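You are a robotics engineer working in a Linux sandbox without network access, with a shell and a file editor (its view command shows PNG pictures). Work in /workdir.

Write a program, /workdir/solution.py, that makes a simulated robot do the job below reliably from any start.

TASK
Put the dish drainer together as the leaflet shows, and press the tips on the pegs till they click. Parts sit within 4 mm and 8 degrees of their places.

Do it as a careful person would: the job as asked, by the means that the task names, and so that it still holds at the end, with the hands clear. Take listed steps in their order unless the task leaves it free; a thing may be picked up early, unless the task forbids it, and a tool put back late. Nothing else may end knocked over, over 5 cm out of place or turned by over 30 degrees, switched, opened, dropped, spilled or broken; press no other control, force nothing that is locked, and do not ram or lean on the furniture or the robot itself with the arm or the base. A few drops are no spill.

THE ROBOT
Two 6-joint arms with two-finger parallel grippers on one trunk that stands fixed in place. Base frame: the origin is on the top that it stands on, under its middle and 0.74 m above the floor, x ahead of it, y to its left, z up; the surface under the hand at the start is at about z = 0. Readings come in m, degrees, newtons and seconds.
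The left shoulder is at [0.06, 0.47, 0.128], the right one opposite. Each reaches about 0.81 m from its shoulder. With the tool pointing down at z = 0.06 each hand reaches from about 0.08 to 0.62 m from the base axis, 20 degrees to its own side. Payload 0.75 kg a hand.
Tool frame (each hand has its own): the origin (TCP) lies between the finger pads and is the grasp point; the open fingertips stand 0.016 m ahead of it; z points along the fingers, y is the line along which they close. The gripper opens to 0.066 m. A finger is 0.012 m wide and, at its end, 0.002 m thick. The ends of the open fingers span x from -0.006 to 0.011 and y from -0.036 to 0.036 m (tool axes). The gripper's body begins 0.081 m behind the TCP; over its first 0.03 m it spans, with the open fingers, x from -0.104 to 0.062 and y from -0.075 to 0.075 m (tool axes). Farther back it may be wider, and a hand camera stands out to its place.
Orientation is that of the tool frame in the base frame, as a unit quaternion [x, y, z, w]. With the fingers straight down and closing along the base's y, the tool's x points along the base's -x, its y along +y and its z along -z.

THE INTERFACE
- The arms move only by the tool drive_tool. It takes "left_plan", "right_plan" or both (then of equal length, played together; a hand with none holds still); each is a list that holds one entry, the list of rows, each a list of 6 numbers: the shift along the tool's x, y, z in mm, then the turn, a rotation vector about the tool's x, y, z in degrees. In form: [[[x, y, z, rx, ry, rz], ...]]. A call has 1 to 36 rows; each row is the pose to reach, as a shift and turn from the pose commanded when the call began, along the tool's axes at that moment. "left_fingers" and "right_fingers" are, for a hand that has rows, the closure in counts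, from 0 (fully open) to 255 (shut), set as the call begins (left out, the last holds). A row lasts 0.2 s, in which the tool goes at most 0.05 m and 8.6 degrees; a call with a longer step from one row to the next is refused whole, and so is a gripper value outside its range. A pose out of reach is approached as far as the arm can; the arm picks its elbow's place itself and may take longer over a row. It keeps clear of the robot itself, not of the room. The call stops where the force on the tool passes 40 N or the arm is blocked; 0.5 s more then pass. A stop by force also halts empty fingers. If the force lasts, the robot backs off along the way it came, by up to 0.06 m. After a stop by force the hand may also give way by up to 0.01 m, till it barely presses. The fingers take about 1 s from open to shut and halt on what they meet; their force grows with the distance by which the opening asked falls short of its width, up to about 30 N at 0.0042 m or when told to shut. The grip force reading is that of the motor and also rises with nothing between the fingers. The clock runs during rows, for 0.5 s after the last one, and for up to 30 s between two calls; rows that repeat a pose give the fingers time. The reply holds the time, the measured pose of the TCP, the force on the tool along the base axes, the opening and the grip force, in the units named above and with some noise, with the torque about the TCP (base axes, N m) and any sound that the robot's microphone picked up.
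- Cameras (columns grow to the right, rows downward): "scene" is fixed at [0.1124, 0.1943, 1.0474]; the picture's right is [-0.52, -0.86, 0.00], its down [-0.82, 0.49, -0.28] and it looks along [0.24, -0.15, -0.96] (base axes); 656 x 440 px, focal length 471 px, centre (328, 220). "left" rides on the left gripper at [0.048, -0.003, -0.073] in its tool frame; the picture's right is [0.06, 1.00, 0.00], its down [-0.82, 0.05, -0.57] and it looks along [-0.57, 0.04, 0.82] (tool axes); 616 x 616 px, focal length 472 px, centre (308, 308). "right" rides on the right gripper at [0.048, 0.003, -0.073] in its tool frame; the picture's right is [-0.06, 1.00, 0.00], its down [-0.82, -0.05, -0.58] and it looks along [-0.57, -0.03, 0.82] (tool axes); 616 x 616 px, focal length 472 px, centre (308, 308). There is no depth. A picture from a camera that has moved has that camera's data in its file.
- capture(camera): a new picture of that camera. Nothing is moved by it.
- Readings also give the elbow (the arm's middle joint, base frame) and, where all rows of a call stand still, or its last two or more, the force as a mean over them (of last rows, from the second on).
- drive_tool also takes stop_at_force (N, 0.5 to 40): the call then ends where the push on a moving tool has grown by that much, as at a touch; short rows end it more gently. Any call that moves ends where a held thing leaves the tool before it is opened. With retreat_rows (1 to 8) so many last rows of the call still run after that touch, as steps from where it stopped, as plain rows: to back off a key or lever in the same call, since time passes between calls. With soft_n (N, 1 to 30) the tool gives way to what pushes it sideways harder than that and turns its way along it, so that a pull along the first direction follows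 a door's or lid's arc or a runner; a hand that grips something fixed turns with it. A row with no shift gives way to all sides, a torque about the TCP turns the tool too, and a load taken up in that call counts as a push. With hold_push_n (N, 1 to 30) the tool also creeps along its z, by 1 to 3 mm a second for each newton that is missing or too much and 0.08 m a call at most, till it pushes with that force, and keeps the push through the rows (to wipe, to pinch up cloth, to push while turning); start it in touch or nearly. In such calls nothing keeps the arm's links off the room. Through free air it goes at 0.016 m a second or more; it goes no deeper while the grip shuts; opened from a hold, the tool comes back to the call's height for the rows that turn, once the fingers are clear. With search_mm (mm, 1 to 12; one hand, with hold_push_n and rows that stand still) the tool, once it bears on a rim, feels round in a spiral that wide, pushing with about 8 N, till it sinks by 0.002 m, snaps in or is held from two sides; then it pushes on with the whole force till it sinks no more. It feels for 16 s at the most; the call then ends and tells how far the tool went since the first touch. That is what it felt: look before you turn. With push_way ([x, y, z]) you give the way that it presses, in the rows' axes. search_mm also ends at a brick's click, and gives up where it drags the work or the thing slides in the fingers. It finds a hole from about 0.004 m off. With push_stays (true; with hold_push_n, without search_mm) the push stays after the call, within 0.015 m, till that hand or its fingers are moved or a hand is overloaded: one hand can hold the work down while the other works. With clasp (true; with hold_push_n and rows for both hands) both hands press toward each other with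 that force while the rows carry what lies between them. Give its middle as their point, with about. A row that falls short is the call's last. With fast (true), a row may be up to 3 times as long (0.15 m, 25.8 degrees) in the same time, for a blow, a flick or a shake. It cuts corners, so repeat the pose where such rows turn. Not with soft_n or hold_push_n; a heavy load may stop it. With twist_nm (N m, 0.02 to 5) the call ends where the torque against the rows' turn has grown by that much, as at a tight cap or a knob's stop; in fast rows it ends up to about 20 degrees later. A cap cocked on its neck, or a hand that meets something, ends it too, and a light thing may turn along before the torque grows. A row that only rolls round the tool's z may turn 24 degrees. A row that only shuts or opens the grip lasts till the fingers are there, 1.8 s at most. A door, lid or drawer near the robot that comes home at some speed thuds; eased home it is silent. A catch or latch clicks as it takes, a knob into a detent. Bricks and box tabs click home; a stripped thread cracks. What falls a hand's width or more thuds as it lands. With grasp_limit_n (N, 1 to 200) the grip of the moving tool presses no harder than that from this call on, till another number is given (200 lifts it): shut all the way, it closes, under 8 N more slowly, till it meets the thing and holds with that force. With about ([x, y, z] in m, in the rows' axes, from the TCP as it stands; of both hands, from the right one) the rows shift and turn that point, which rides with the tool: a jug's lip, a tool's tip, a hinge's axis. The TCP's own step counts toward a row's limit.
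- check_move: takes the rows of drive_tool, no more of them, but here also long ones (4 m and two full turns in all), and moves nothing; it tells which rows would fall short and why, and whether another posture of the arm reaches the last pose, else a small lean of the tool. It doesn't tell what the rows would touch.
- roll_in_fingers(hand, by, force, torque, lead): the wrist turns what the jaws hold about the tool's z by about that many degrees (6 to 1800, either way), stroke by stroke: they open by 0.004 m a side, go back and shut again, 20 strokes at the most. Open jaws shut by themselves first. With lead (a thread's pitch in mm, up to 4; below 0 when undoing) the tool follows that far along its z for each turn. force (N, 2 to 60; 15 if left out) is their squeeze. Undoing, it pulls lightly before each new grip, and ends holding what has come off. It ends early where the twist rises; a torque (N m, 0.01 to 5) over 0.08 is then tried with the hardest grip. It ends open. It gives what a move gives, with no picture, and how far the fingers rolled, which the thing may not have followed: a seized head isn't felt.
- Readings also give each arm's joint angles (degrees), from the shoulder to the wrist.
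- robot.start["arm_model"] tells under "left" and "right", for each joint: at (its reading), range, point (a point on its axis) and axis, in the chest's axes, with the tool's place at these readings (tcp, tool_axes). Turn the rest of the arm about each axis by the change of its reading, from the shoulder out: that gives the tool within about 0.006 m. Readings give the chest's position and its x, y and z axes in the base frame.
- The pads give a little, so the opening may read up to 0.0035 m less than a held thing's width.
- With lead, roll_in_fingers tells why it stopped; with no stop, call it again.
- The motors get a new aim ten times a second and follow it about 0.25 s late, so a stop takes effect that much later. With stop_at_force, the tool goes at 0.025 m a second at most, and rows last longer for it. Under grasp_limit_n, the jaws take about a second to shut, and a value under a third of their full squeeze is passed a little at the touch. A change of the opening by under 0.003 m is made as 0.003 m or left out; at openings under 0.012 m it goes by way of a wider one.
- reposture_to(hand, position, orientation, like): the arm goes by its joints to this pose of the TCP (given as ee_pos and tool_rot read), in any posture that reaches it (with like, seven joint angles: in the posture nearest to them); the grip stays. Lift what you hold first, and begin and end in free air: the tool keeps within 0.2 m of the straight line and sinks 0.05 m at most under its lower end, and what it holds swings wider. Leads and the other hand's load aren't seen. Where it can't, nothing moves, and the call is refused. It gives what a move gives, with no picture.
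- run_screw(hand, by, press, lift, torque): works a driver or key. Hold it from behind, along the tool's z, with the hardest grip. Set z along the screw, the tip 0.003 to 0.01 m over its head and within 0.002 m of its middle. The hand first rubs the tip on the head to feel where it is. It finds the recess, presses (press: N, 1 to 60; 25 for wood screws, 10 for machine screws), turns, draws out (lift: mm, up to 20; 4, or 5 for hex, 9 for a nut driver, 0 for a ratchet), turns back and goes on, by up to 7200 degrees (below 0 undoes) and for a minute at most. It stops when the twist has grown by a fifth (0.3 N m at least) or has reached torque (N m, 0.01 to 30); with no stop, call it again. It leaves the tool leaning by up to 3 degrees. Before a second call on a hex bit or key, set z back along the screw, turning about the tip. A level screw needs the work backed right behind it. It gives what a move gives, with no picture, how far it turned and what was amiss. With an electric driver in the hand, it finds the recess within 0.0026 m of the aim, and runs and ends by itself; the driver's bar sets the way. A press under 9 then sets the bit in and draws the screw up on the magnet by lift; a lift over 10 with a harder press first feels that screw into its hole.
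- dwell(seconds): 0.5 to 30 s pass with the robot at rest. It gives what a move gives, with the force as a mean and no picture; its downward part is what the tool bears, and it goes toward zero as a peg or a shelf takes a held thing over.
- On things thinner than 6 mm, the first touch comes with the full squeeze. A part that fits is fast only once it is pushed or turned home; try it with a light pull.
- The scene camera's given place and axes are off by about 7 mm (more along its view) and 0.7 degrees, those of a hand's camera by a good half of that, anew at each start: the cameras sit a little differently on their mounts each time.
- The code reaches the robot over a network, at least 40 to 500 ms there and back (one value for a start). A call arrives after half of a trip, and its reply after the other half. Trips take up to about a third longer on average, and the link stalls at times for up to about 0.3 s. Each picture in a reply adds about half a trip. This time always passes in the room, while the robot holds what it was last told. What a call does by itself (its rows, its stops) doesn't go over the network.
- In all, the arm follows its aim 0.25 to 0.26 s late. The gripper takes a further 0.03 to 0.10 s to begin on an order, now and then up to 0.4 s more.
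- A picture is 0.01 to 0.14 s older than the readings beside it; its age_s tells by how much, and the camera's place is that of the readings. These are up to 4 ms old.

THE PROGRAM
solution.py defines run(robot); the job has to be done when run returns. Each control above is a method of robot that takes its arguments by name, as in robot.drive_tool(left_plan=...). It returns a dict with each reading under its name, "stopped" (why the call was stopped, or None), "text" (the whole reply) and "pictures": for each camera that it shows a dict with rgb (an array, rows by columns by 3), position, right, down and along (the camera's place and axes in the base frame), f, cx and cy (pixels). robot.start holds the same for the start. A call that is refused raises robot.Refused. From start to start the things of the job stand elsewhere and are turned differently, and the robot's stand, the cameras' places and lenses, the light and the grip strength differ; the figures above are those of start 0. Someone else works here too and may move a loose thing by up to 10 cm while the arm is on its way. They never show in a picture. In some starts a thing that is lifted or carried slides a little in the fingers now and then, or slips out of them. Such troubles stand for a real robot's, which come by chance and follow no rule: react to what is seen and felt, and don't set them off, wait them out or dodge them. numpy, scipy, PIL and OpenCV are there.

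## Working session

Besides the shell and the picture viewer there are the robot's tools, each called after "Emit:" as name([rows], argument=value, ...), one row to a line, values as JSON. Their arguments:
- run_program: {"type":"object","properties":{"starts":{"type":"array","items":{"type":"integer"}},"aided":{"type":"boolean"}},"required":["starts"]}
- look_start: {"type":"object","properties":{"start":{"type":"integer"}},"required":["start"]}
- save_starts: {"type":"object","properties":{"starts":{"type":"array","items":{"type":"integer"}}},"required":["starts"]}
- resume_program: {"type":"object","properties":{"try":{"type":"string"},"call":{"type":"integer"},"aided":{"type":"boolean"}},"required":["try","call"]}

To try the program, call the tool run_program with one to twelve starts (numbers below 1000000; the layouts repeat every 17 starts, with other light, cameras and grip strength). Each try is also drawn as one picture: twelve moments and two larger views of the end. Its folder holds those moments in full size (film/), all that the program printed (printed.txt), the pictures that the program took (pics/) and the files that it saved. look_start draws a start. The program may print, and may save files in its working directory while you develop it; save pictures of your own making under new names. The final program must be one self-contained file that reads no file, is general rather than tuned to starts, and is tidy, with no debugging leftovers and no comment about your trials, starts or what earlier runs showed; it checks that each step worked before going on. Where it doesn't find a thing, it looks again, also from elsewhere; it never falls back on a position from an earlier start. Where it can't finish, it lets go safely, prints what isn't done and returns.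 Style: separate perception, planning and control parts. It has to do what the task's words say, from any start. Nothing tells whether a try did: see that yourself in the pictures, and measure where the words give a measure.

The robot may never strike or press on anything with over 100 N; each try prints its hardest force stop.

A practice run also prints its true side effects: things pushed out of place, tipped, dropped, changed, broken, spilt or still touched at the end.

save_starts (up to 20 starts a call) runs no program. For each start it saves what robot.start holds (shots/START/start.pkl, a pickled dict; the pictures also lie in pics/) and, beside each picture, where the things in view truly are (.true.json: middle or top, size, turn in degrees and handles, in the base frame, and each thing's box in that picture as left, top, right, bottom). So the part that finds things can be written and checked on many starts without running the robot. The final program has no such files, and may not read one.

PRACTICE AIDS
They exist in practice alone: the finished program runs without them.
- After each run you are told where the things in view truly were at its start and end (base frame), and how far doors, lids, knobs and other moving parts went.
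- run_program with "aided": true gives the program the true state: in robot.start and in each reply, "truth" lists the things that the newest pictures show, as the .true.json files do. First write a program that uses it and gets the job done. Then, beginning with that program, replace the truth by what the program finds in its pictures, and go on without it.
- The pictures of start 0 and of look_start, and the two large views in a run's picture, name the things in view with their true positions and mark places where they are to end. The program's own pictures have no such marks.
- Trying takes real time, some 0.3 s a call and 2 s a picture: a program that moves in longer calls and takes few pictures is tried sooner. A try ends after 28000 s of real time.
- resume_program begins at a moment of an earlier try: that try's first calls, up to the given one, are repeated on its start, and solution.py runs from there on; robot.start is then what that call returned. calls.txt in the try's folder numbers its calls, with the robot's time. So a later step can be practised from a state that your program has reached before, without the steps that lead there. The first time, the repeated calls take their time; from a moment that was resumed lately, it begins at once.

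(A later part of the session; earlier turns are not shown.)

```bash
cd /workdir; sed -n 2215,2714p solution.py
```

```text
        for name, match in matches.items():
            if match.share > 0.6 and match.score < 0.25:
                self.trace(name)


# ======================================================================================
# Control 3: taking a part, and fitting it into its seat.
# ======================================================================================

GRIP_PUSH, FULL_PUSH = 24, 40  # newtons on a tip that is held, and on one that is pressed from above
CLEAR_GAP = 0.026  # fingers this far apart can't touch a hoop between them, however it leans in its sockets
WELL_ON = 0.005  # a tip that stands higher than this over its seat is only perched on its stud


class Errand:
    """One part's way through one hand."""

    def __init__(self, crew, plan):
        self.crew, self.world, self.belief = crew, crew.world, crew.world.belief
        self.name, self.grasp, self.turned, self.seat = plan.name, plan.grasp, plan.turned, plan.seat
        self.side, self.arm, self.kind = plan.side, crew.arms[plan.side], crew.world.kinds[plan.name]
        self.earlier_clicks, self.prodded = self.world.clicks, None

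    @property
    def is_loaded(self):
        return self.world.load(self.side) == self.name

    @property
    def snaps(self):
        return self.kind == 'tip' and self.seat.parent is not None

    @property
    def has_clicked(self):
        return self.snaps and self.world.clicks > self.earlier_clicks

    @property
    def has_arrived(self):
        if self.seat.parent is None or self.belief.parent[self.name] != self.seat.parent:
            return False
        tolerance = (WELL_ON + MM, 10) if self.snaps else TOLERANCE
        return self.has_clicked or self.seat.holds(self.world, self.name, tolerance)

    def run(self):
        if not self.has_arrived:
            if not self.is_loaded:
                self.take()
            self.carry()
            if not self.seat.aloft:
                self.put()
        if self.snaps:
            self.press_home()

    def check_grip(self):
        if self.arm.gap < EMPTY_GAP:
            raise Failed(f'the {self.name} has left the fingers')

    def withdraw(self):
        """After a setback: gets clear of what is near, with the part if it is still held."""
        arm, self.prodded = self.arm, None
        arm.planner.mishaps.append(arm.joints)
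        if self.is_loaded and self.has_clicked:
            self.release()
        elif self.is_loaded:
            arm.retreat(lambda share: raised(arm.tool, share * (self.seat.depth + HOVER)))
        else:
            if EMPTY_GAP < arm.gap < self.grasp.ajar:
                arm.set_gap(self.grasp.ajar)
            arm.retreat(lambda share: arm.tool @ pose((0, 0, -share * BACK_OFF)))

    # Taking

    def grasp_pose(self, back=0.0):
        return self.world.pose(self.name) @ self.turned @ self.grasp.tool @ pose((0, 0, -back))

    def take(self):
        """Takes the part from where it stands or lies, or from the other hand."""
        arm, world, name = self.arm, self.world, self.name
        giver, origin = world.holder(name), present_seat(world, name)
        if giver:
            world.claims[giver] = [self.belief.joints(giver)]
        self.approach(origin.depth)
        first = world.haunts.get(name, [(origin.parent, origin.local)])[:1]
        world.haunts[name] = first + [(self.seat.parent, self.seat.local)]
        self.reach(lies_flat=not giver and lean_of(world.pose(name)) > 45)
        arm.set_gap(0)
        if not max(EMPTY_GAP, self.grasp.width - 7 * MM) < arm.gap < self.grasp.width + 6 * MM:
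            world.misses.append(world.middle(name))
            raise Missing(name)
        world.misses.clear()
        self.belief.attach(name, self.side, self.turned)
        self.belief.loosen(name, world.slack(name) / 6)
        if giver:
            self.crew.arms[giver].unclasp()
            self.crew.arms[giver].back_off()
            self.crew.drop_claims()
        else:
            arm.slide(raised(arm.tool, origin.depth + HOVER), 0.008)
        self.check_grip()

    def approach(self, depth):
        """Goes before the part and looks at it once more."""
        arm, world, planned = self.arm, self.world, self.grasp_pose()
        self.crew.claim(self.side, stations(planned, depth)[::3])
        arm.set_gap(self.grasp.wide)
        if not self.crew.go(self.side, [arm.linkage.solve(self.grasp_pose(BACK_OFF))]):
            raise Failed(f'there is no free way to the {self.name}')
        root = world.chain(self.name)[0]
        self.belief.loosen(root, world.slack(root) / 4)
        if not world.see_chain(self.crew.look(self.side), self.name):
            world.misses.append(world.middle(self.name))
            raise Missing(self.name)
        if not is_near(self.grasp_pose(), planned, 0.015, 10):
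            raise Failed(f'the {self.name} has been shifted')

    def reach(self, lies_flat):
        """Brings the open fingers round the part; for one that lies flat, down to what it lies on."""
        arm, goal = self.arm, raised(self.grasp_pose(), 0.002 * lies_flat)
        arm.slide(self.grasp_pose(0.028), 0.012)
        arm.settle(self.grasp_pose(0.028), 0.002)
        arm.slide(goal, 0.008)
        if np.linalg.norm(arm.miss(goal)) > 0.007:
            raise Failed(f'the fingers met something on their way to the {self.name}')
        arm.settle(goal, 0.0015, tries=2)
        if lies_flat:
            arm.slide(raised(goal, -0.003), 0.002, touching=True)

    # Fitting

    @property
    def in_hand(self):
        """The part's pose in the tool: as it is held, or as it stands under the fingertips that press it."""
        return self.belief.local[self.name] if self.prodded is None else self.prodded

    @property
    def foot(self):
        return self.in_hand[:3, 3]

    def over_seat(self, height, aside=(0, 0)):
        """The tool's pose that has the part's foot this high over its seat."""
        return pose((*aside, height)) @ self.seat.pose(self.world) @ self.turned @ inverse(self.in_hand)

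    @property
    def height(self):
        return self.arm.miss(self.over_seat(0), self.foot)[2]

    def carry(self):
        """Brings the part over its seat, and measures it there. It may have slid on the way."""
        for _ in range(4):
            cost, self.turned, _ = Hold(self.arm.planner, self.name).at(self.seat).best(0)
            if not np.isfinite(cost):
                raise Failed(f"the {self.name} can't be seated as it lies in the fingers")
            hover = self.over_seat(self.seat.depth + HOVER)
            self.crew.claim(self.side, stations(self.over_seat(0), self.seat.depth)[::3])
            if not self.crew.go(self.side, [self.arm.linkage.solve(hover)]):
                raise Failed(f'there is no free way for the {self.name}')
            if self.measure(camera_moves=True):
                return
        raise Failed(f'the {self.name} keeps sliding in the fingers')

    def put(self):
        if self.seat.parent is None:
            self.lower()
        elif self.snaps:
            self.start_on_stud()
        else:
            self.enter()
            self.lower()
            self.check_foot()
            if self.kind == 'tall hoop':
                self.stand_upright()
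        self.release()

    def measure(self, camera_moves):
        """Measures the part against its seat: with the other hand's camera from the side, and with its own.

        True if the tool can seat it much as planned."""
        self.check_grip()
        world, watcher, planned = self.world, other(self.side), self.over_seat(0)
        scores = {name: [] for name in world.chain(self.seat.parent) + [self.name]}
        for name in scores:
            self.belief.loosen(name, world.slack(name) / (9 if self.belief.parent[name] else 16))
        for count, camera in enumerate((watcher, self.side) * 2):
            doubt = self.belief.expect(self.seat.parent, self.name)[1]
            if count > 1 and np.diag(doubt)[:3].max() < (0.8 * MM) ** 2:
                break
            if camera == watcher and (camera_moves or count > 1):
                shot = self.crew.view(watcher, self.name, doubt, elevations=(20, 55))
            else:
                shot = self.crew.look(camera)
            for name in scores if shot is not None else ():
                scores[name].append(world.see(shot, name))
        self.check_grip()
        for name, seen in scores.items():
            if self.seat.parent and (seen.count(0.0) > 2 * sum(map(bool, seen)) or name == self.name and not any(seen)):
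                raise Missing(name)
        return is_near(self.over_seat(0), planned, 0.012, 7)

    def line_up(self, attempt, tolerance):
        """Hovers just over the seat's mouth. After a miss, it measures anew."""
        if attempt or self.snaps:
            self.arm.slide(self.over_seat(self.seat.depth + 0.008), 0.006)
            if not self.measure(camera_moves=attempt % 3 == 2):
                self.arm.slide(raised(self.arm.tool, HOVER))
                self.carry()
        hover = self.over_seat(self.seat.depth + 0.003)
        self.arm.slide(hover, 0.004)
        self.arm.settle(hover, tolerance, self.foot)
        self.check_grip()
        if np.linalg.norm(self.arm.miss(hover, self.foot)) > 0.006:
            raise Failed(f"the {self.name} can't be brought over its seat")

    def enter(self):
        """Lowers the part lightly until it is felt to be in its seat's mouth."""
        rim = self.seat.depth
        for attempt in range(6):
            self.line_up(attempt, 0.0009)
            self.arm.slide(self.over_seat(rim - 0.007), 0.0025, touching=True)
            if self.height > rim - 0.0038:
                self.wiggle(rim - 0.006)
            if self.height < rim - 0.0038:
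                return
        raise Failed(f"the {self.name} doesn't go into its seat")

    def wiggle(self, height):
        ring = [0.0015 * np.array([np.cos(a), np.sin(a)]) for a in np.linspace(0, 2 * np.pi, 8)]
        tools = [self.over_seat(height, aside) for aside in ring + [(0, 0)]]
        self.arm.follow(list(self.arm.linkage.solve(np.array(tools))), touching=True)

    def lower(self):
        """Goes on down in short steps, as far as the part follows."""
        while self.height > 0.0015:
            before = self.height
            target = max(before - 0.02, -0.003)
            self.arm.slide(self.over_seat(target), 0.005, touching=True)
            if self.seat.parent and self.height > max(target + 0.005, 0.002):
                self.wiggle(max(self.height - 0.008, -0.004))
            if self.height > before - 0.001:
                break
        if self.seat.parent and self.height > 0.005:
            raise Failed(f'the {self.name} sticks on its way into its seat')

    def check_foot(self):
        """A part that has swung in the fingers may have gone down beside its seat."""
        self.measure(camera_moves=False)
        miss = self.arm.miss(self.over_seat(0), self.foot)
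        doubt = np.sqrt(np.diag(self.belief.expect(self.seat.parent, self.name)[1])[:2].max())
        if np.linalg.norm(miss[:2]) > 0.006 + 1.5 * doubt:
            raise Failed(f'the {self.name} has gone down beside its seat')

    def stand_upright(self):
        """A tall hoop has play in its sockets, and topples as far as that goes unless it is let go upright."""
        self.arm.settle(self.over_seat(-0.001), 0.001, tries=3, touching=True)

    def centre(self):
        """Rights a hoop that has toppled: the fingers shut on its top where that belongs, and let go again."""
        self.approach(0.0)
        self.reach(lies_flat=False)
        self.world.set_down(self.name, self.seat.parent, self.seat.local)
        self.arm.settle(self.grasp_pose(), 0.001, touching=True)
        self.arm.set_gap(0)
        self.release()

    def release(self):
        self.check_grip()
        self.world.set_down(self.name, self.seat.parent, self.seat.local)
        self.arm.unclasp()
        if self.kind.endswith('hoop') and self.has_room_for(CLEAR_GAP):
            self.arm.set_gap(CLEAR_GAP)
        elif self.seat.parent:
            self.wipe_off()
        self.arm.back_off()

    def has_room_for(self, gap):
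        """Whether the hand can open this far and back off."""
        planner = self.arm.planner
        q = planner.linkage.solve(np.array(stations(self.arm.tool, 0.0)))
        return planner.clearance(q, planner.obstacles(without=self.name), gap).min() > 0.004

    def wipe_off(self):
        """A part may cling to an open finger and be lifted out again, a tip with its peg. A stroke onward frees it."""
        arm, world, start = self.arm, self.world, self.arm.tool
        if not self.snaps:
            return arm.slide(start @ pose((0, 0, 0.005)), 0.003, touching=True)
        for depth in (0.008, 0.012, 0.016):
            arm.slide(raised(start, -depth), 0.005, touching=True)
            arm.slide(raised(start, 0.006), 0.005, touching=True)
            if not self.has_clicked or world.see_chain(self.crew.look(self.side), self.name, GOOD_SCORE - 0.1) != 0:
                return

    # Pressing a tip home: in the grip, and if that isn't enough, from above

    def press_home(self):
        for _ in range(3):
            if not self.has_clicked:
                self.look_at_tip()
                self.press_from_above()
        if not self.has_clicked:
            raise Failed(f"the {self.name} doesn't click")
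        self.world.set_down(self.name, self.seat.parent, self.seat.local)

    def start_on_stud(self):
        """Presses the tip till it clicks or is well on. One that catches on the stud is lifted and set anew."""
        rim = self.seat.depth
        for attempt in range(12):
            self.line_up(attempt, 0.0006)
            self.arm.slide(self.over_seat(rim - 0.002), 0.0017, touching=True)
            if self.press(GRIP_PUSH) or self.arm.gap < self.grasp.width - 4.5 * MM:
                return
            if -0.012 < self.height < rim - 0.002:
                self.measure(camera_moves=False)
                if self.height < WELL_ON and np.linalg.norm(self.arm.miss(self.over_seat(0), self.foot)[:2]) < 0.004:
                    return
            self.arm.slide(raised(self.arm.tool, rim + 0.003 - self.height), 0.004, touching=True)
        raise Failed(f"the {self.name} doesn't go onto its peg")

    def look_at_tip(self):
        world = self.world
        self.belief.loosen(self.seat.parent, world.slack(self.seat.parent) / 2)
        self.belief.loosen(self.name, spread((0.5, 0.5, 4), 6 * freedom('tip')))
        if not any([world.see_chain(self.crew.look(side), self.name) for side in SIDES]):
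            raise Missing(self.name)
        if not self.has_arrived:
            raise Failed(f'the {self.name} is only perched on its peg')

    def press_from_above(self):
        """Presses on the tip's top with the shut fingertips, the tool leaning as it did to hold it."""
        arm, held = self.arm, inverse(self.grasp.tool)
        up, high = held[:3, 2], max(self.belief.local[self.name][2, 3] - self.seat.local[2, 3], 0.003)
        touch = np.array([PAD_X - 4.5 * MM * np.clip(up[0] / 0.15, -1, 1), 0, FINGERTIP_Z])
        self.prodded = pose(touch - TIP_HEIGHT * MM * up, held[:3, :3])
        arm.set_gap(0)
        arm.slide(self.over_seat(high + 0.012))
        arm.settle(self.over_seat(high + 0.006), 0.001, self.foot)
        arm.slide(self.over_seat(high - 0.001), 0.002, touching=True)
        self.press(FULL_PUSH)
        arm.slide(raised(arm.tool, 0.008), 0.004, touching=True)
        arm.slide(arm.tool @ pose((0, 0, -0.025)))
        arm.set_gap(self.grasp.wide)

    def press(self, most):
        """Pushes straight down, harder and harder while the tip goes on. True at the click."""
        arm, drift, heights = self.arm, np.zeros(2), []
        for force in range(4, most + 1, 4):
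            arm.push(self.over_seat(self.height, -drift), -force * UP)
            miss = arm.miss(self.over_seat(0), self.foot)
            heights.append(miss[2])
            due = np.clip(heights[0] - (force - 6) * 0.3 * MM, WELL_ON - MM, self.seat.depth - 0.002)
            caught = self.prodded is None and force >= 8 and miss[2] > due
            astray = miss[2] < -0.007 or np.linalg.norm(miss[:2]) > 0.007
            if self.has_clicked or caught or astray or arm.force > 34:
                break
            drift += 0.5 * miss[:2]
        arm.follow([arm.joints], touching=True)
        return self.has_clicked


# ======================================================================================
# The job: the leaflet's steps in their order, each checked before the next.
# ======================================================================================

UPRIGHT = (0.0024, 2.7)  # a tall hoop within this of its seat, in m and degrees, is left as it stands


def on_base(x, y, rim):
    return Seat('base', pose(np.array([x, y, FLOOR_Z]) * MM), (rim - FLOOR_Z) * MM)


def leaflet_steps(world):
    """(kind, seat) for each part. Of the pegs' seats, those far from their holder come first."""
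    pegs = sorted((on_base(x, y, SOCKET_Z) for x, y in PEG_SOCKETS),
                  key=lambda seat: -np.linalg.norm((seat.pose(world) - world.pose('peg holder'))[:3, 3]))
    return [*zip(['tall hoop'] * 2 + ['low hoop'] * 2, [on_base(x, 0, SOCKET_Z) for x in HOOP_SOCKETS]),
            ('cup', on_base(*CUP_FRAME, FRAME_Z)),
            ('divider', Seat('cup', pose((0, 0, 3 * MM)), DEPTHS['cup'] * MM)),
            *[('peg', seat) for seat in pegs],
            *[('tip', Seat(peg, pose((0, 0, 108 * MM)), DEPTHS['peg'] * MM)) for peg in world.of_kind('peg')]]


class Job:
    """The whole assembly.

    fitted: for each part that is in, the number of its step.
    errand: the latest transfer of the part under way. fumbles: its setbacks in its present grasp.
    centrings: a hoop's name for each try at righting it."""

    def __init__(self, robot):
        self.world = World(robot)
        self.crew = Crew(robot, self.world)
        self.scout = Scout(self.crew)
        self.planners = [arm.planner for arm in self.crew.arms.values()]
        self.fitted, self.errand, self.fumbles, self.centrings = {}, None, 0, []

    def do(self):
        self.insist(3, self.scout.survey)
        steps = leaflet_steps(self.world)
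        for _ in range(3):
            for number, (kind, seat) in enumerate(steps):
                if number not in self.fitted.values():
                    self.insist(10, self.advance, kind, seat)
                    self.fitted[self.errand.name], self.errand = number, None
                    for planner in self.planners:
                        planner.mishaps.clear()
            self.insist(3, self.audit)
            if len(self.fitted) == len(steps):
                return
        raise Failed("some parts don't stay in their seats")

    def insist(self, tries, work, *arguments):
        """Repeats a piece of work until it says that it is done, recovering from each setback."""
        trouble = None
        for _ in range(tries):
            try:
                if trouble:
                    self.recover(trouble)
                trouble = None
                if work(*arguments):
                    return
            except Failed as failure:
                trouble = failure
                print(f'Setback: {trouble}.')
            finally:
                self.crew.drop_claims()
        raise trouble or Failed("a part doesn't come to sit in its seat")

    def recover(self, trouble):
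        """Gets the hand clear, and what is known up to date."""
        self.crew.feel()
        if self.errand:
            self.errand.withdraw()
            self.fumbles = self.fumbles + 1 if self.errand.is_loaded else 0
        if trouble.suspect:
            self.scout.trace(trouble.suspect)

    def advance(self, kind, seat):
        """One transfer toward filling a seat. True if a part then sits in it."""
        self.scout.review()
        if not (self.errand and self.errand.has_arrived):
            plan = self.next_transfer(kind, seat)
            self.errand = Errand(self.crew, plan)
        self.errand.run()
        self.fumbles = 0
        done = self.errand.seat is seat and (self.errand.has_clicked or self.scout.inspect(self.errand.name, seat))
        return done and (kind != 'tall hoop' or self.straighten(self.errand.name, seat))

    def straighten(self, name, seat):
        """Rights a tall hoop that leans in its sockets, a few times at the most. True if it then sits in its seat."""
        while self.centrings.count(name) < 4 and not seat.holds(self.world, name, UPRIGHT):
            self.centrings.append(name)
            self.crew.drop_claims()
            plan = plan_centring(self.planners, name, seat)
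            if plan:
                self.errand = Errand(self.crew, plan)
                self.errand.centre()
                if not self.scout.inspect(name, seat):
                    return False
        return True

    def next_transfer(self, kind, seat):
        """A part that sits badly in the fingers, or lies where no plan gets on from, is first laid down elsewhere."""
        world = self.world
        names = [self.errand.name] if self.errand else [name for name in world.of_kind(kind) if name not in self.fitted]
        held = world.holder(names[0])
        if held and self.fumbles >= 3:
            return plan_setting_down(self.planners, names[0])
        plan = plan_transfer(self.planners, names, seat)
        if plan is None and not held and lean_of(world.pose(names[0])) < 45:
            raise Failed(f'no hand can bring the {kind} to its place', names[0])
        return plan or plan_setting_down(self.planners, names[0])

    def audit(self):
        """Looks over the whole drainer once more. A tip that has clicked stays on its peg."""
        for name in self.scout.absent([name for name in self.fitted if self.world.kinds[name] != 'tip']):
            del self.fitted[name]
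            self.world.lose(name)
        return True

    def put_away(self):
        """Sets down what a hand still holds, and parks the arms."""
        for name in filter(None, map(self.world.load, SIDES)):
            parent, local = self.world.haunts[name][0]
            home = [Seat(parent, local, DEPTHS[parent] * MM)] if parent in HOLDERS and self.fumbles < 3 else []
            self.errand = Errand(self.crew, plan_setting_down(self.planners, name, home))
            self.errand.run()
            self.crew.drop_claims()
        for side in SIDES:
            self.crew.park(side)
        return True

    def undone(self):
        return [name for name, kind in self.world.kinds.items() if kind in GRASPS and name not in self.fitted]


def run(robot):
    job = Job(robot)
    for work in (job.do, lambda: job.insist(3, job.put_away)):
        try:
            work()
        except Failed as trouble:
            print(f'Given up: {trouble}.')
    print(f"Not fitted: {', '.join(job.undone())}." if job.undone() else 'The drainer is put together.')
```

```bash
cd /workdir; cat dev/mont.py; sed -n 140,215p runs/054_start96/calls.txt | tr '\n' ';'
```

```text
import sys,glob
from PIL import Image, ImageDraw
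def mont(files,out,cols=3,size=None,crop=None):
    ims=[Image.open(f).convert('RGB') for f in files]
    if crop: ims=[i.crop(crop) for i in ims]
    if size: ims=[i.resize((size,int(size*i.height/i.width)),Image.LANCZOS) for i in ims]
    w=max(i.width for i in ims); h=max(i.height for i in ims)
    W=Image.new('RGB',(w*min(cols,len(ims)),h*((len(ims)+cols-1)//cols)))
    for k,i in enumerate(ims):
        ImageDraw.Draw(i).text((3,3),files[k].split('/')[-1],fill=(255,0,0))
        W.paste(i,((k%cols)*w,(k//cols)*h))
    W.save(out)
if __name__=='__main__':
    import argparse
    a=argparse.ArgumentParser(); a.add_argument('f',nargs='+'); a.add_argument('-c',type=int,default=3); a.add_argument('-s',type=int); a.add_argument('-o',default='v/a.png'); a.add_argument('-k',type=int,nargs=4)
    a=a.parse_args(); mont(a.f,a.o,a.c,a.s,a.k)
140 282.6 s drive_tool;141 284.2 s drive_tool;142 285.6 s drive_tool;143 287.5 s drive_tool;144 292.1 s drive_tool;145 294.9 s drive_tool;146 299.5 s drive_tool;147 300.7 s drive_tool;148 306.0 s drive_tool;149 307.5 s drive_tool;150 307.7 s capture;151 308.1 s capture;152 313.9 s drive_tool;153 318.5 s drive_tool;154 320.7 s drive_tool;155 320.7 s capture;156 322.9 s drive_tool;157 323.9 s drive_tool;158 324.9 s drive_tool;159 326.6 s drive_tool;160 328.2 s drive_tool;161 330.3 s dwell;162 330.3 s capture;163 332.3 s drive_tool;164 337.0 s drive_tool;165 338.8 s drive_tool;166 338.8 s capture;167 344.1 s drive_tool;168 346.5 s drive_tool;169 350.1 s drive_tool;170 350.2 s capture;171 354.9 s drive_tool;172 354.9 s capture;173 357.7 s drive_tool;174 357.7 s capture;175 358.0 s capture;176 358.2 s capture;177 358.4 s capture;178 360.4 s drive_tool;179 365.0 s drive_tool;180 366.4 s drive_tool;181 366.5 s capture;182 368.1 s drive_tool;183 369.7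 s drive_tool;184 371.1 s drive_tool;185 373.1 s dwell;186 374.9 s drive_tool;187 376.6 s drive_tool;188 378.6 s drive_tool;189 378.6 s capture;190 382.7 s drive_tool;191 382.8 s capture;192 385.5 s drive_tool;193 385.6 s capture;194 388.9 s drive_tool;195 388.9 s capture;196 392.0 s drive_tool;197 392.1 s capture;198 397.1 s drive_tool;199 399.3 s drive_tool;200 403.1 s drive_tool;201 403.2 s capture;202 408.0 s drive_tool;203 408.0 s capture;204 408.7 s capture;205 413.7 s drive_tool;206 418.3 s drive_tool;207 420.3 s drive_tool;208 420.3 s capture;209 423.1 s drive_tool;210 423.2 s capture;211 427.5 s drive_tool;212 427.6 s capture;213 430.3 s drive_tool;214 430.4 s capture;215 434.4 s drive_tool;
```

```bash
cd /workdir; ls runs/054_start96/pics/*.png | sed 's/.*\///' | tr '\n' ' ' | cut -c1-3000; echo; P=runs/054_start96/pics; python dev/mont.py $(ls $P/*.png | awk -F/ '{n=substr($4,1,3)+0; if(n>=105 && n<=190) print}') -c 6 -s 300 -o v/a.png; python -c "
from PIL import Image; print(Image.open('/workdir/v/a.png').size)"
```

```text
000_left.png 000_right.png 000_scene.png 007_scene.png 010_left.png 012_left.png 016_right.png 019_left.png 023_left.png 026_right.png 028_left.png 031_left.png 033_right.png 036_left.png 038_left.png 041_left.png 043_right.png 047_right.png 051_right.png 053_right.png 060_scene.png 061_scene.png 065_left.png 067_left.png 070_left.png 075_right.png 077_left.png 080_right.png 082_right.png 085_right.png 087_right.png 089_right.png 092_right.png 094_right.png 096_right.png 099_right.png 101_left.png 106_left.png 108_left.png 110_left.png 115_right.png 117_left.png 121_left.png 124_right.png 127_left.png 128_scene.png 134_left.png 144_right.png 145_left.png 147_right.png 154_right.png 155_left.png 157_right.png 162_left.png 163_right.png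 164_scene.png 167_left.png 180_right.png 181_left.png 185_right.png 193_scene.png 197_left.png 202_right.png 204_left.png 206_left.png 207_left.png 208_right.png 209_scene.png 213_left.png 222_left.png 224_left.png 226_right.png 228_left.png 230_right.png 235_left.png 237_right.png 238_scene.png 242_scene.png 244_left.png 246_left.png 248_left.png 250_left.png 251_scene.png 255_left.png 267_right.png 268_left.png 270_right.png 271_left.png 272_scene.png 276_right.png 290_left.png 291_right.png 298_left.png 299_right.png 304_left.png 305_right.png 306_scene.png 311_left.png 324_right.png 325_left.png 329_right.png 330_left.png 334_left.png 335_right.png 336_scene.png 342_right.png 353_left.png 354_right.png 356_left.png 360_left.png 361_right.png 365_left.png 366_right.png 367_scene.png 371_right.png 383_left.png 384_right.png 391_left.png 392_right.png 394_left.png 395_right.png 399_left.png 400_right.png 401_scene.png 405_right.png 416_left.png 417_right.png 423_left.png 424_right.png 428_left.png 429_right.png 430_scene.png 433_right.png 440_left.png 441_right.png 446_left.png 447_right.png 451_left.png 452_right.png 453_scene.png 456_right.png 466_left.png 467_right.png 474_left.png 475_right.png 478_left.png 479_right.png 483_left.png 484_right.png 485_scene.png 488_right.png 497_left.png 498_right.png 500_left.png 501_right.png 517_right.png 519_scene.png 522_right.png 529_left.png 530_right.png 532_left.png 533_right.png 546_right.png 548_scene.png 552_left.png 564_right.png 565_left.png 567_right.png 568_left.png 587_left.png 591_left.png 593_right.png 595_left.png 

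(1800, 1200)
```

View /workdir/v/a.png

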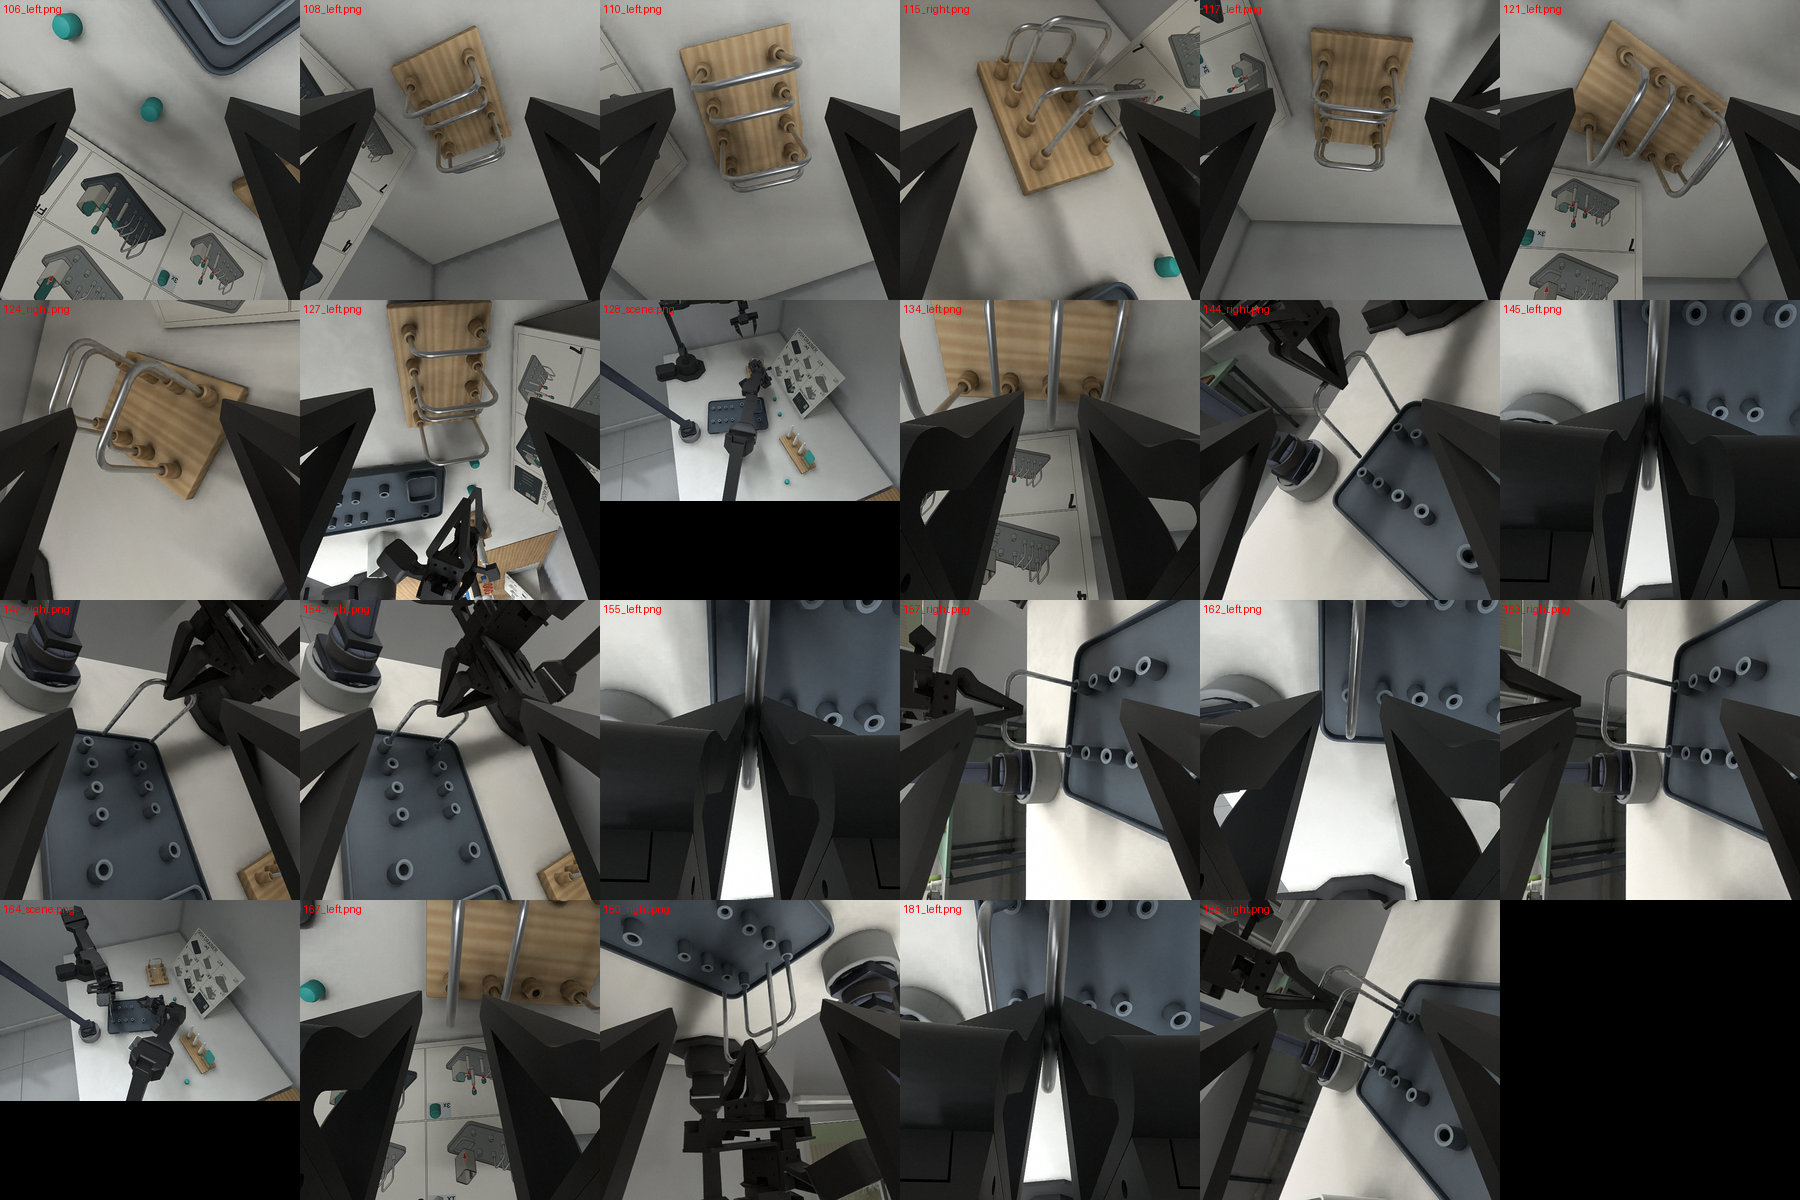

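```bash
cd /workdir; P=runs/054_start96/pics; python dev/mont.py $(ls $P/*.png | awk -F/ '{n=substr($4,1,3)+0; if(n>=193 && n<=276) print}') -c 7 -s 280 -o v/a.png
```

```text
(no output)
```

View /workdir/v/a.png

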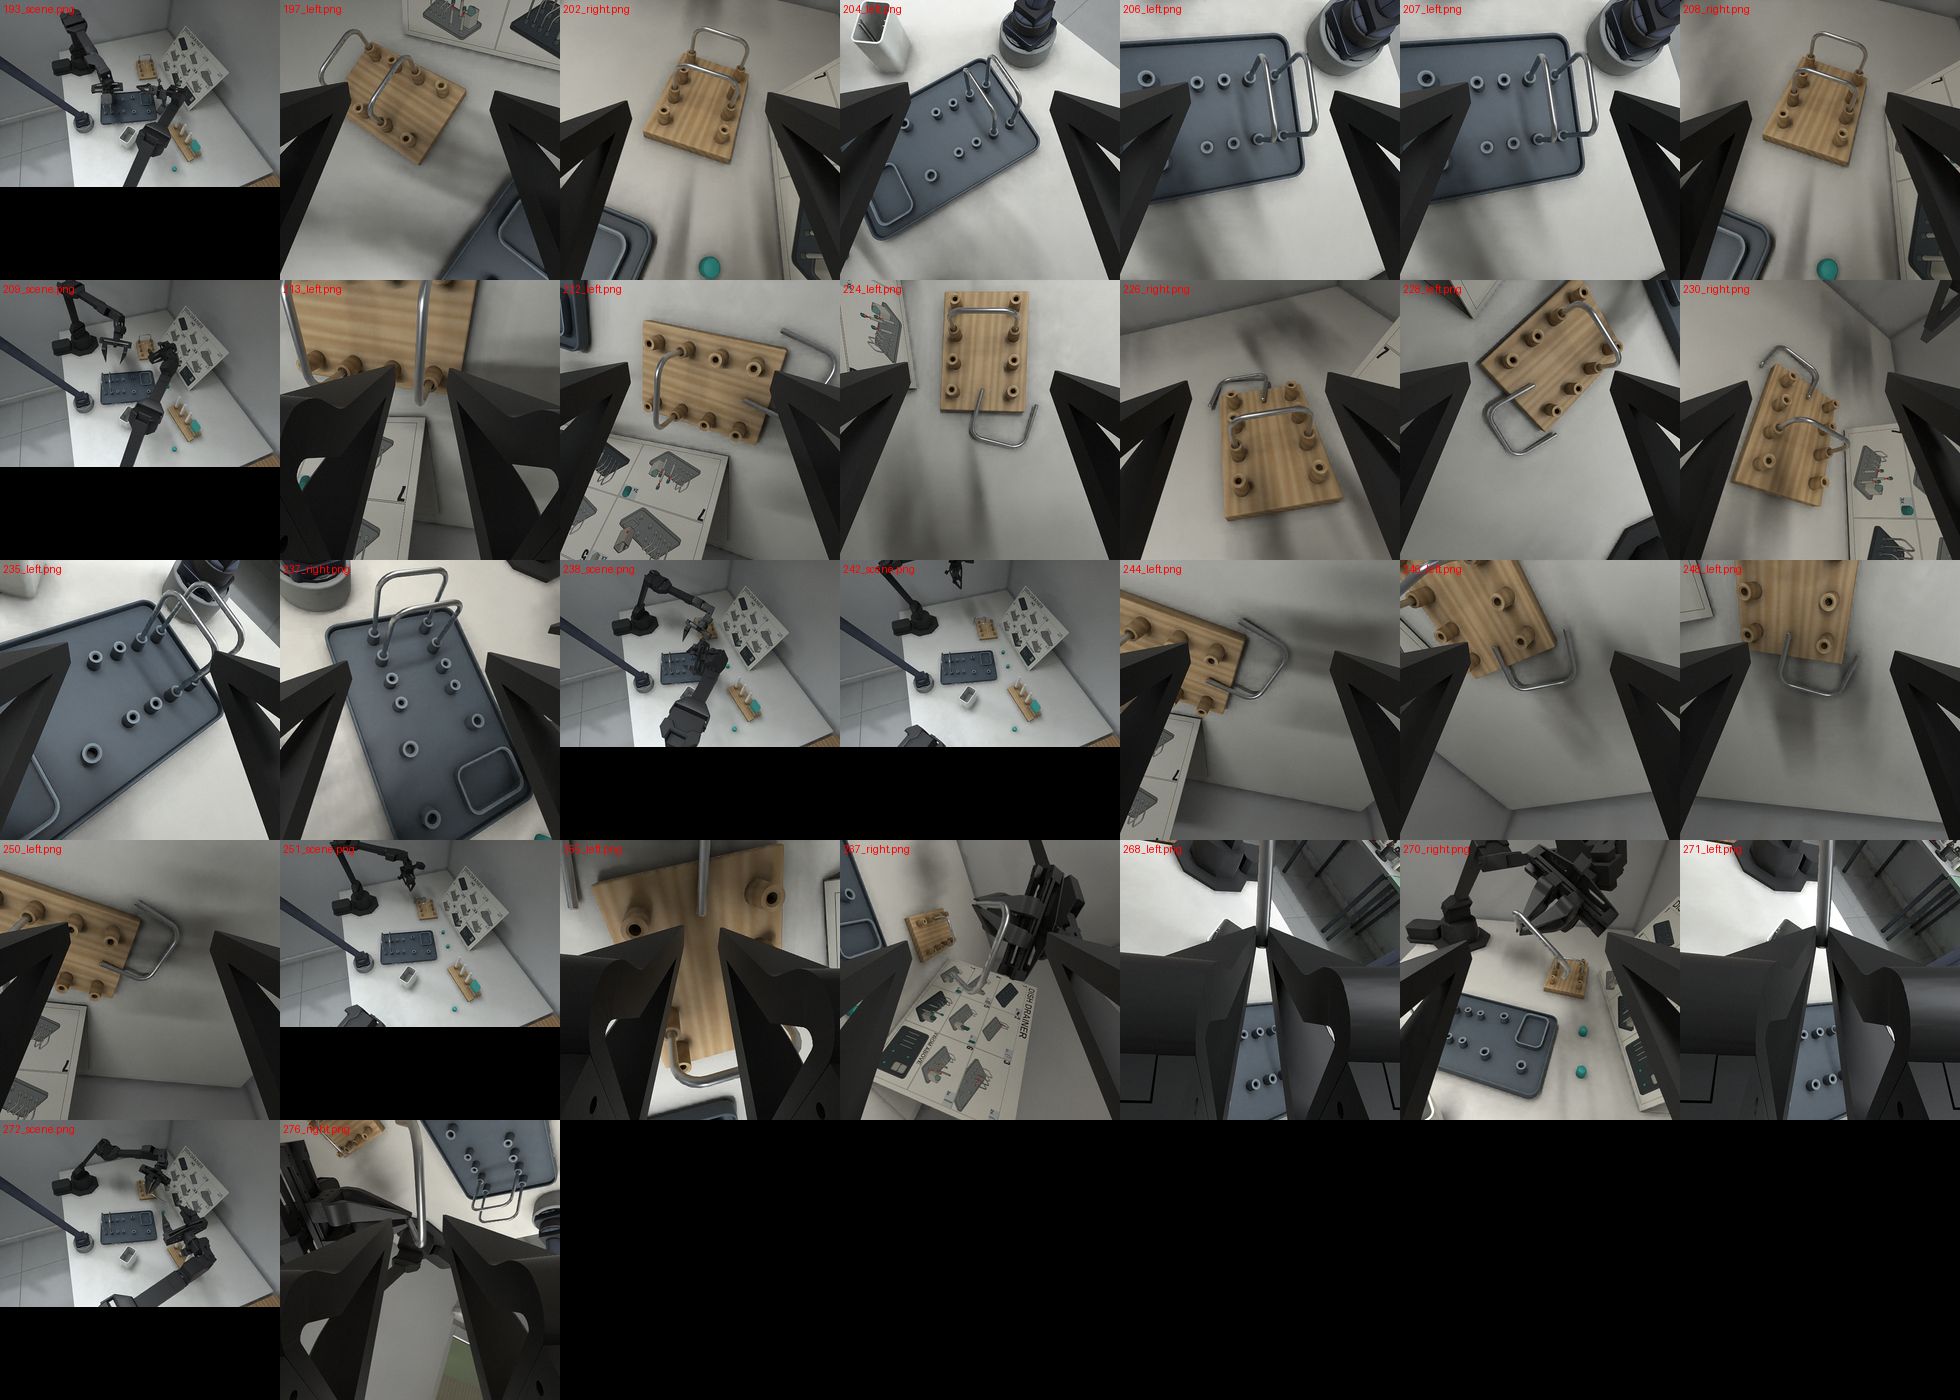

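```bash
cd /workdir; cmp solution.py runs/054_start98/solution.py && echo "solution.py is the tested file"; grep -nE "open\(|np\.load|pickle|imread|imwrite|\.save\(|truth|log\.txt|TODO|debug|trial|practice|aided" solution.py; grep -nE "^(import|from) " solution.py; grep -n "print(" solution.py; python dev/unused.py; cat runs/054_start*/printed.txt | sort | uniq -c
```

```text
solution.py is the tested file
12:import copy
13:from functools import lru_cache
14:from itertools import islice, product
16:import cv2
17:import numpy as np
18:from scipy.spatial.transform import Rotation
2634:                print(f'Setback: {trouble}.')
2713:            print(f'Given up: {trouble}.')
2714:    print(f"Not fitted: {', '.join(job.undone())}." if job.undone() else 'The drainer is put together.')
unused globals []
undefined set()
long []
      1 Setback: the hoop 1 has left the fingers.
      1 Setback: the hoop 4 isn't where it was.
      2 Setback: the tip 3 isn't where it was.
     12 The drainer is put together.
```

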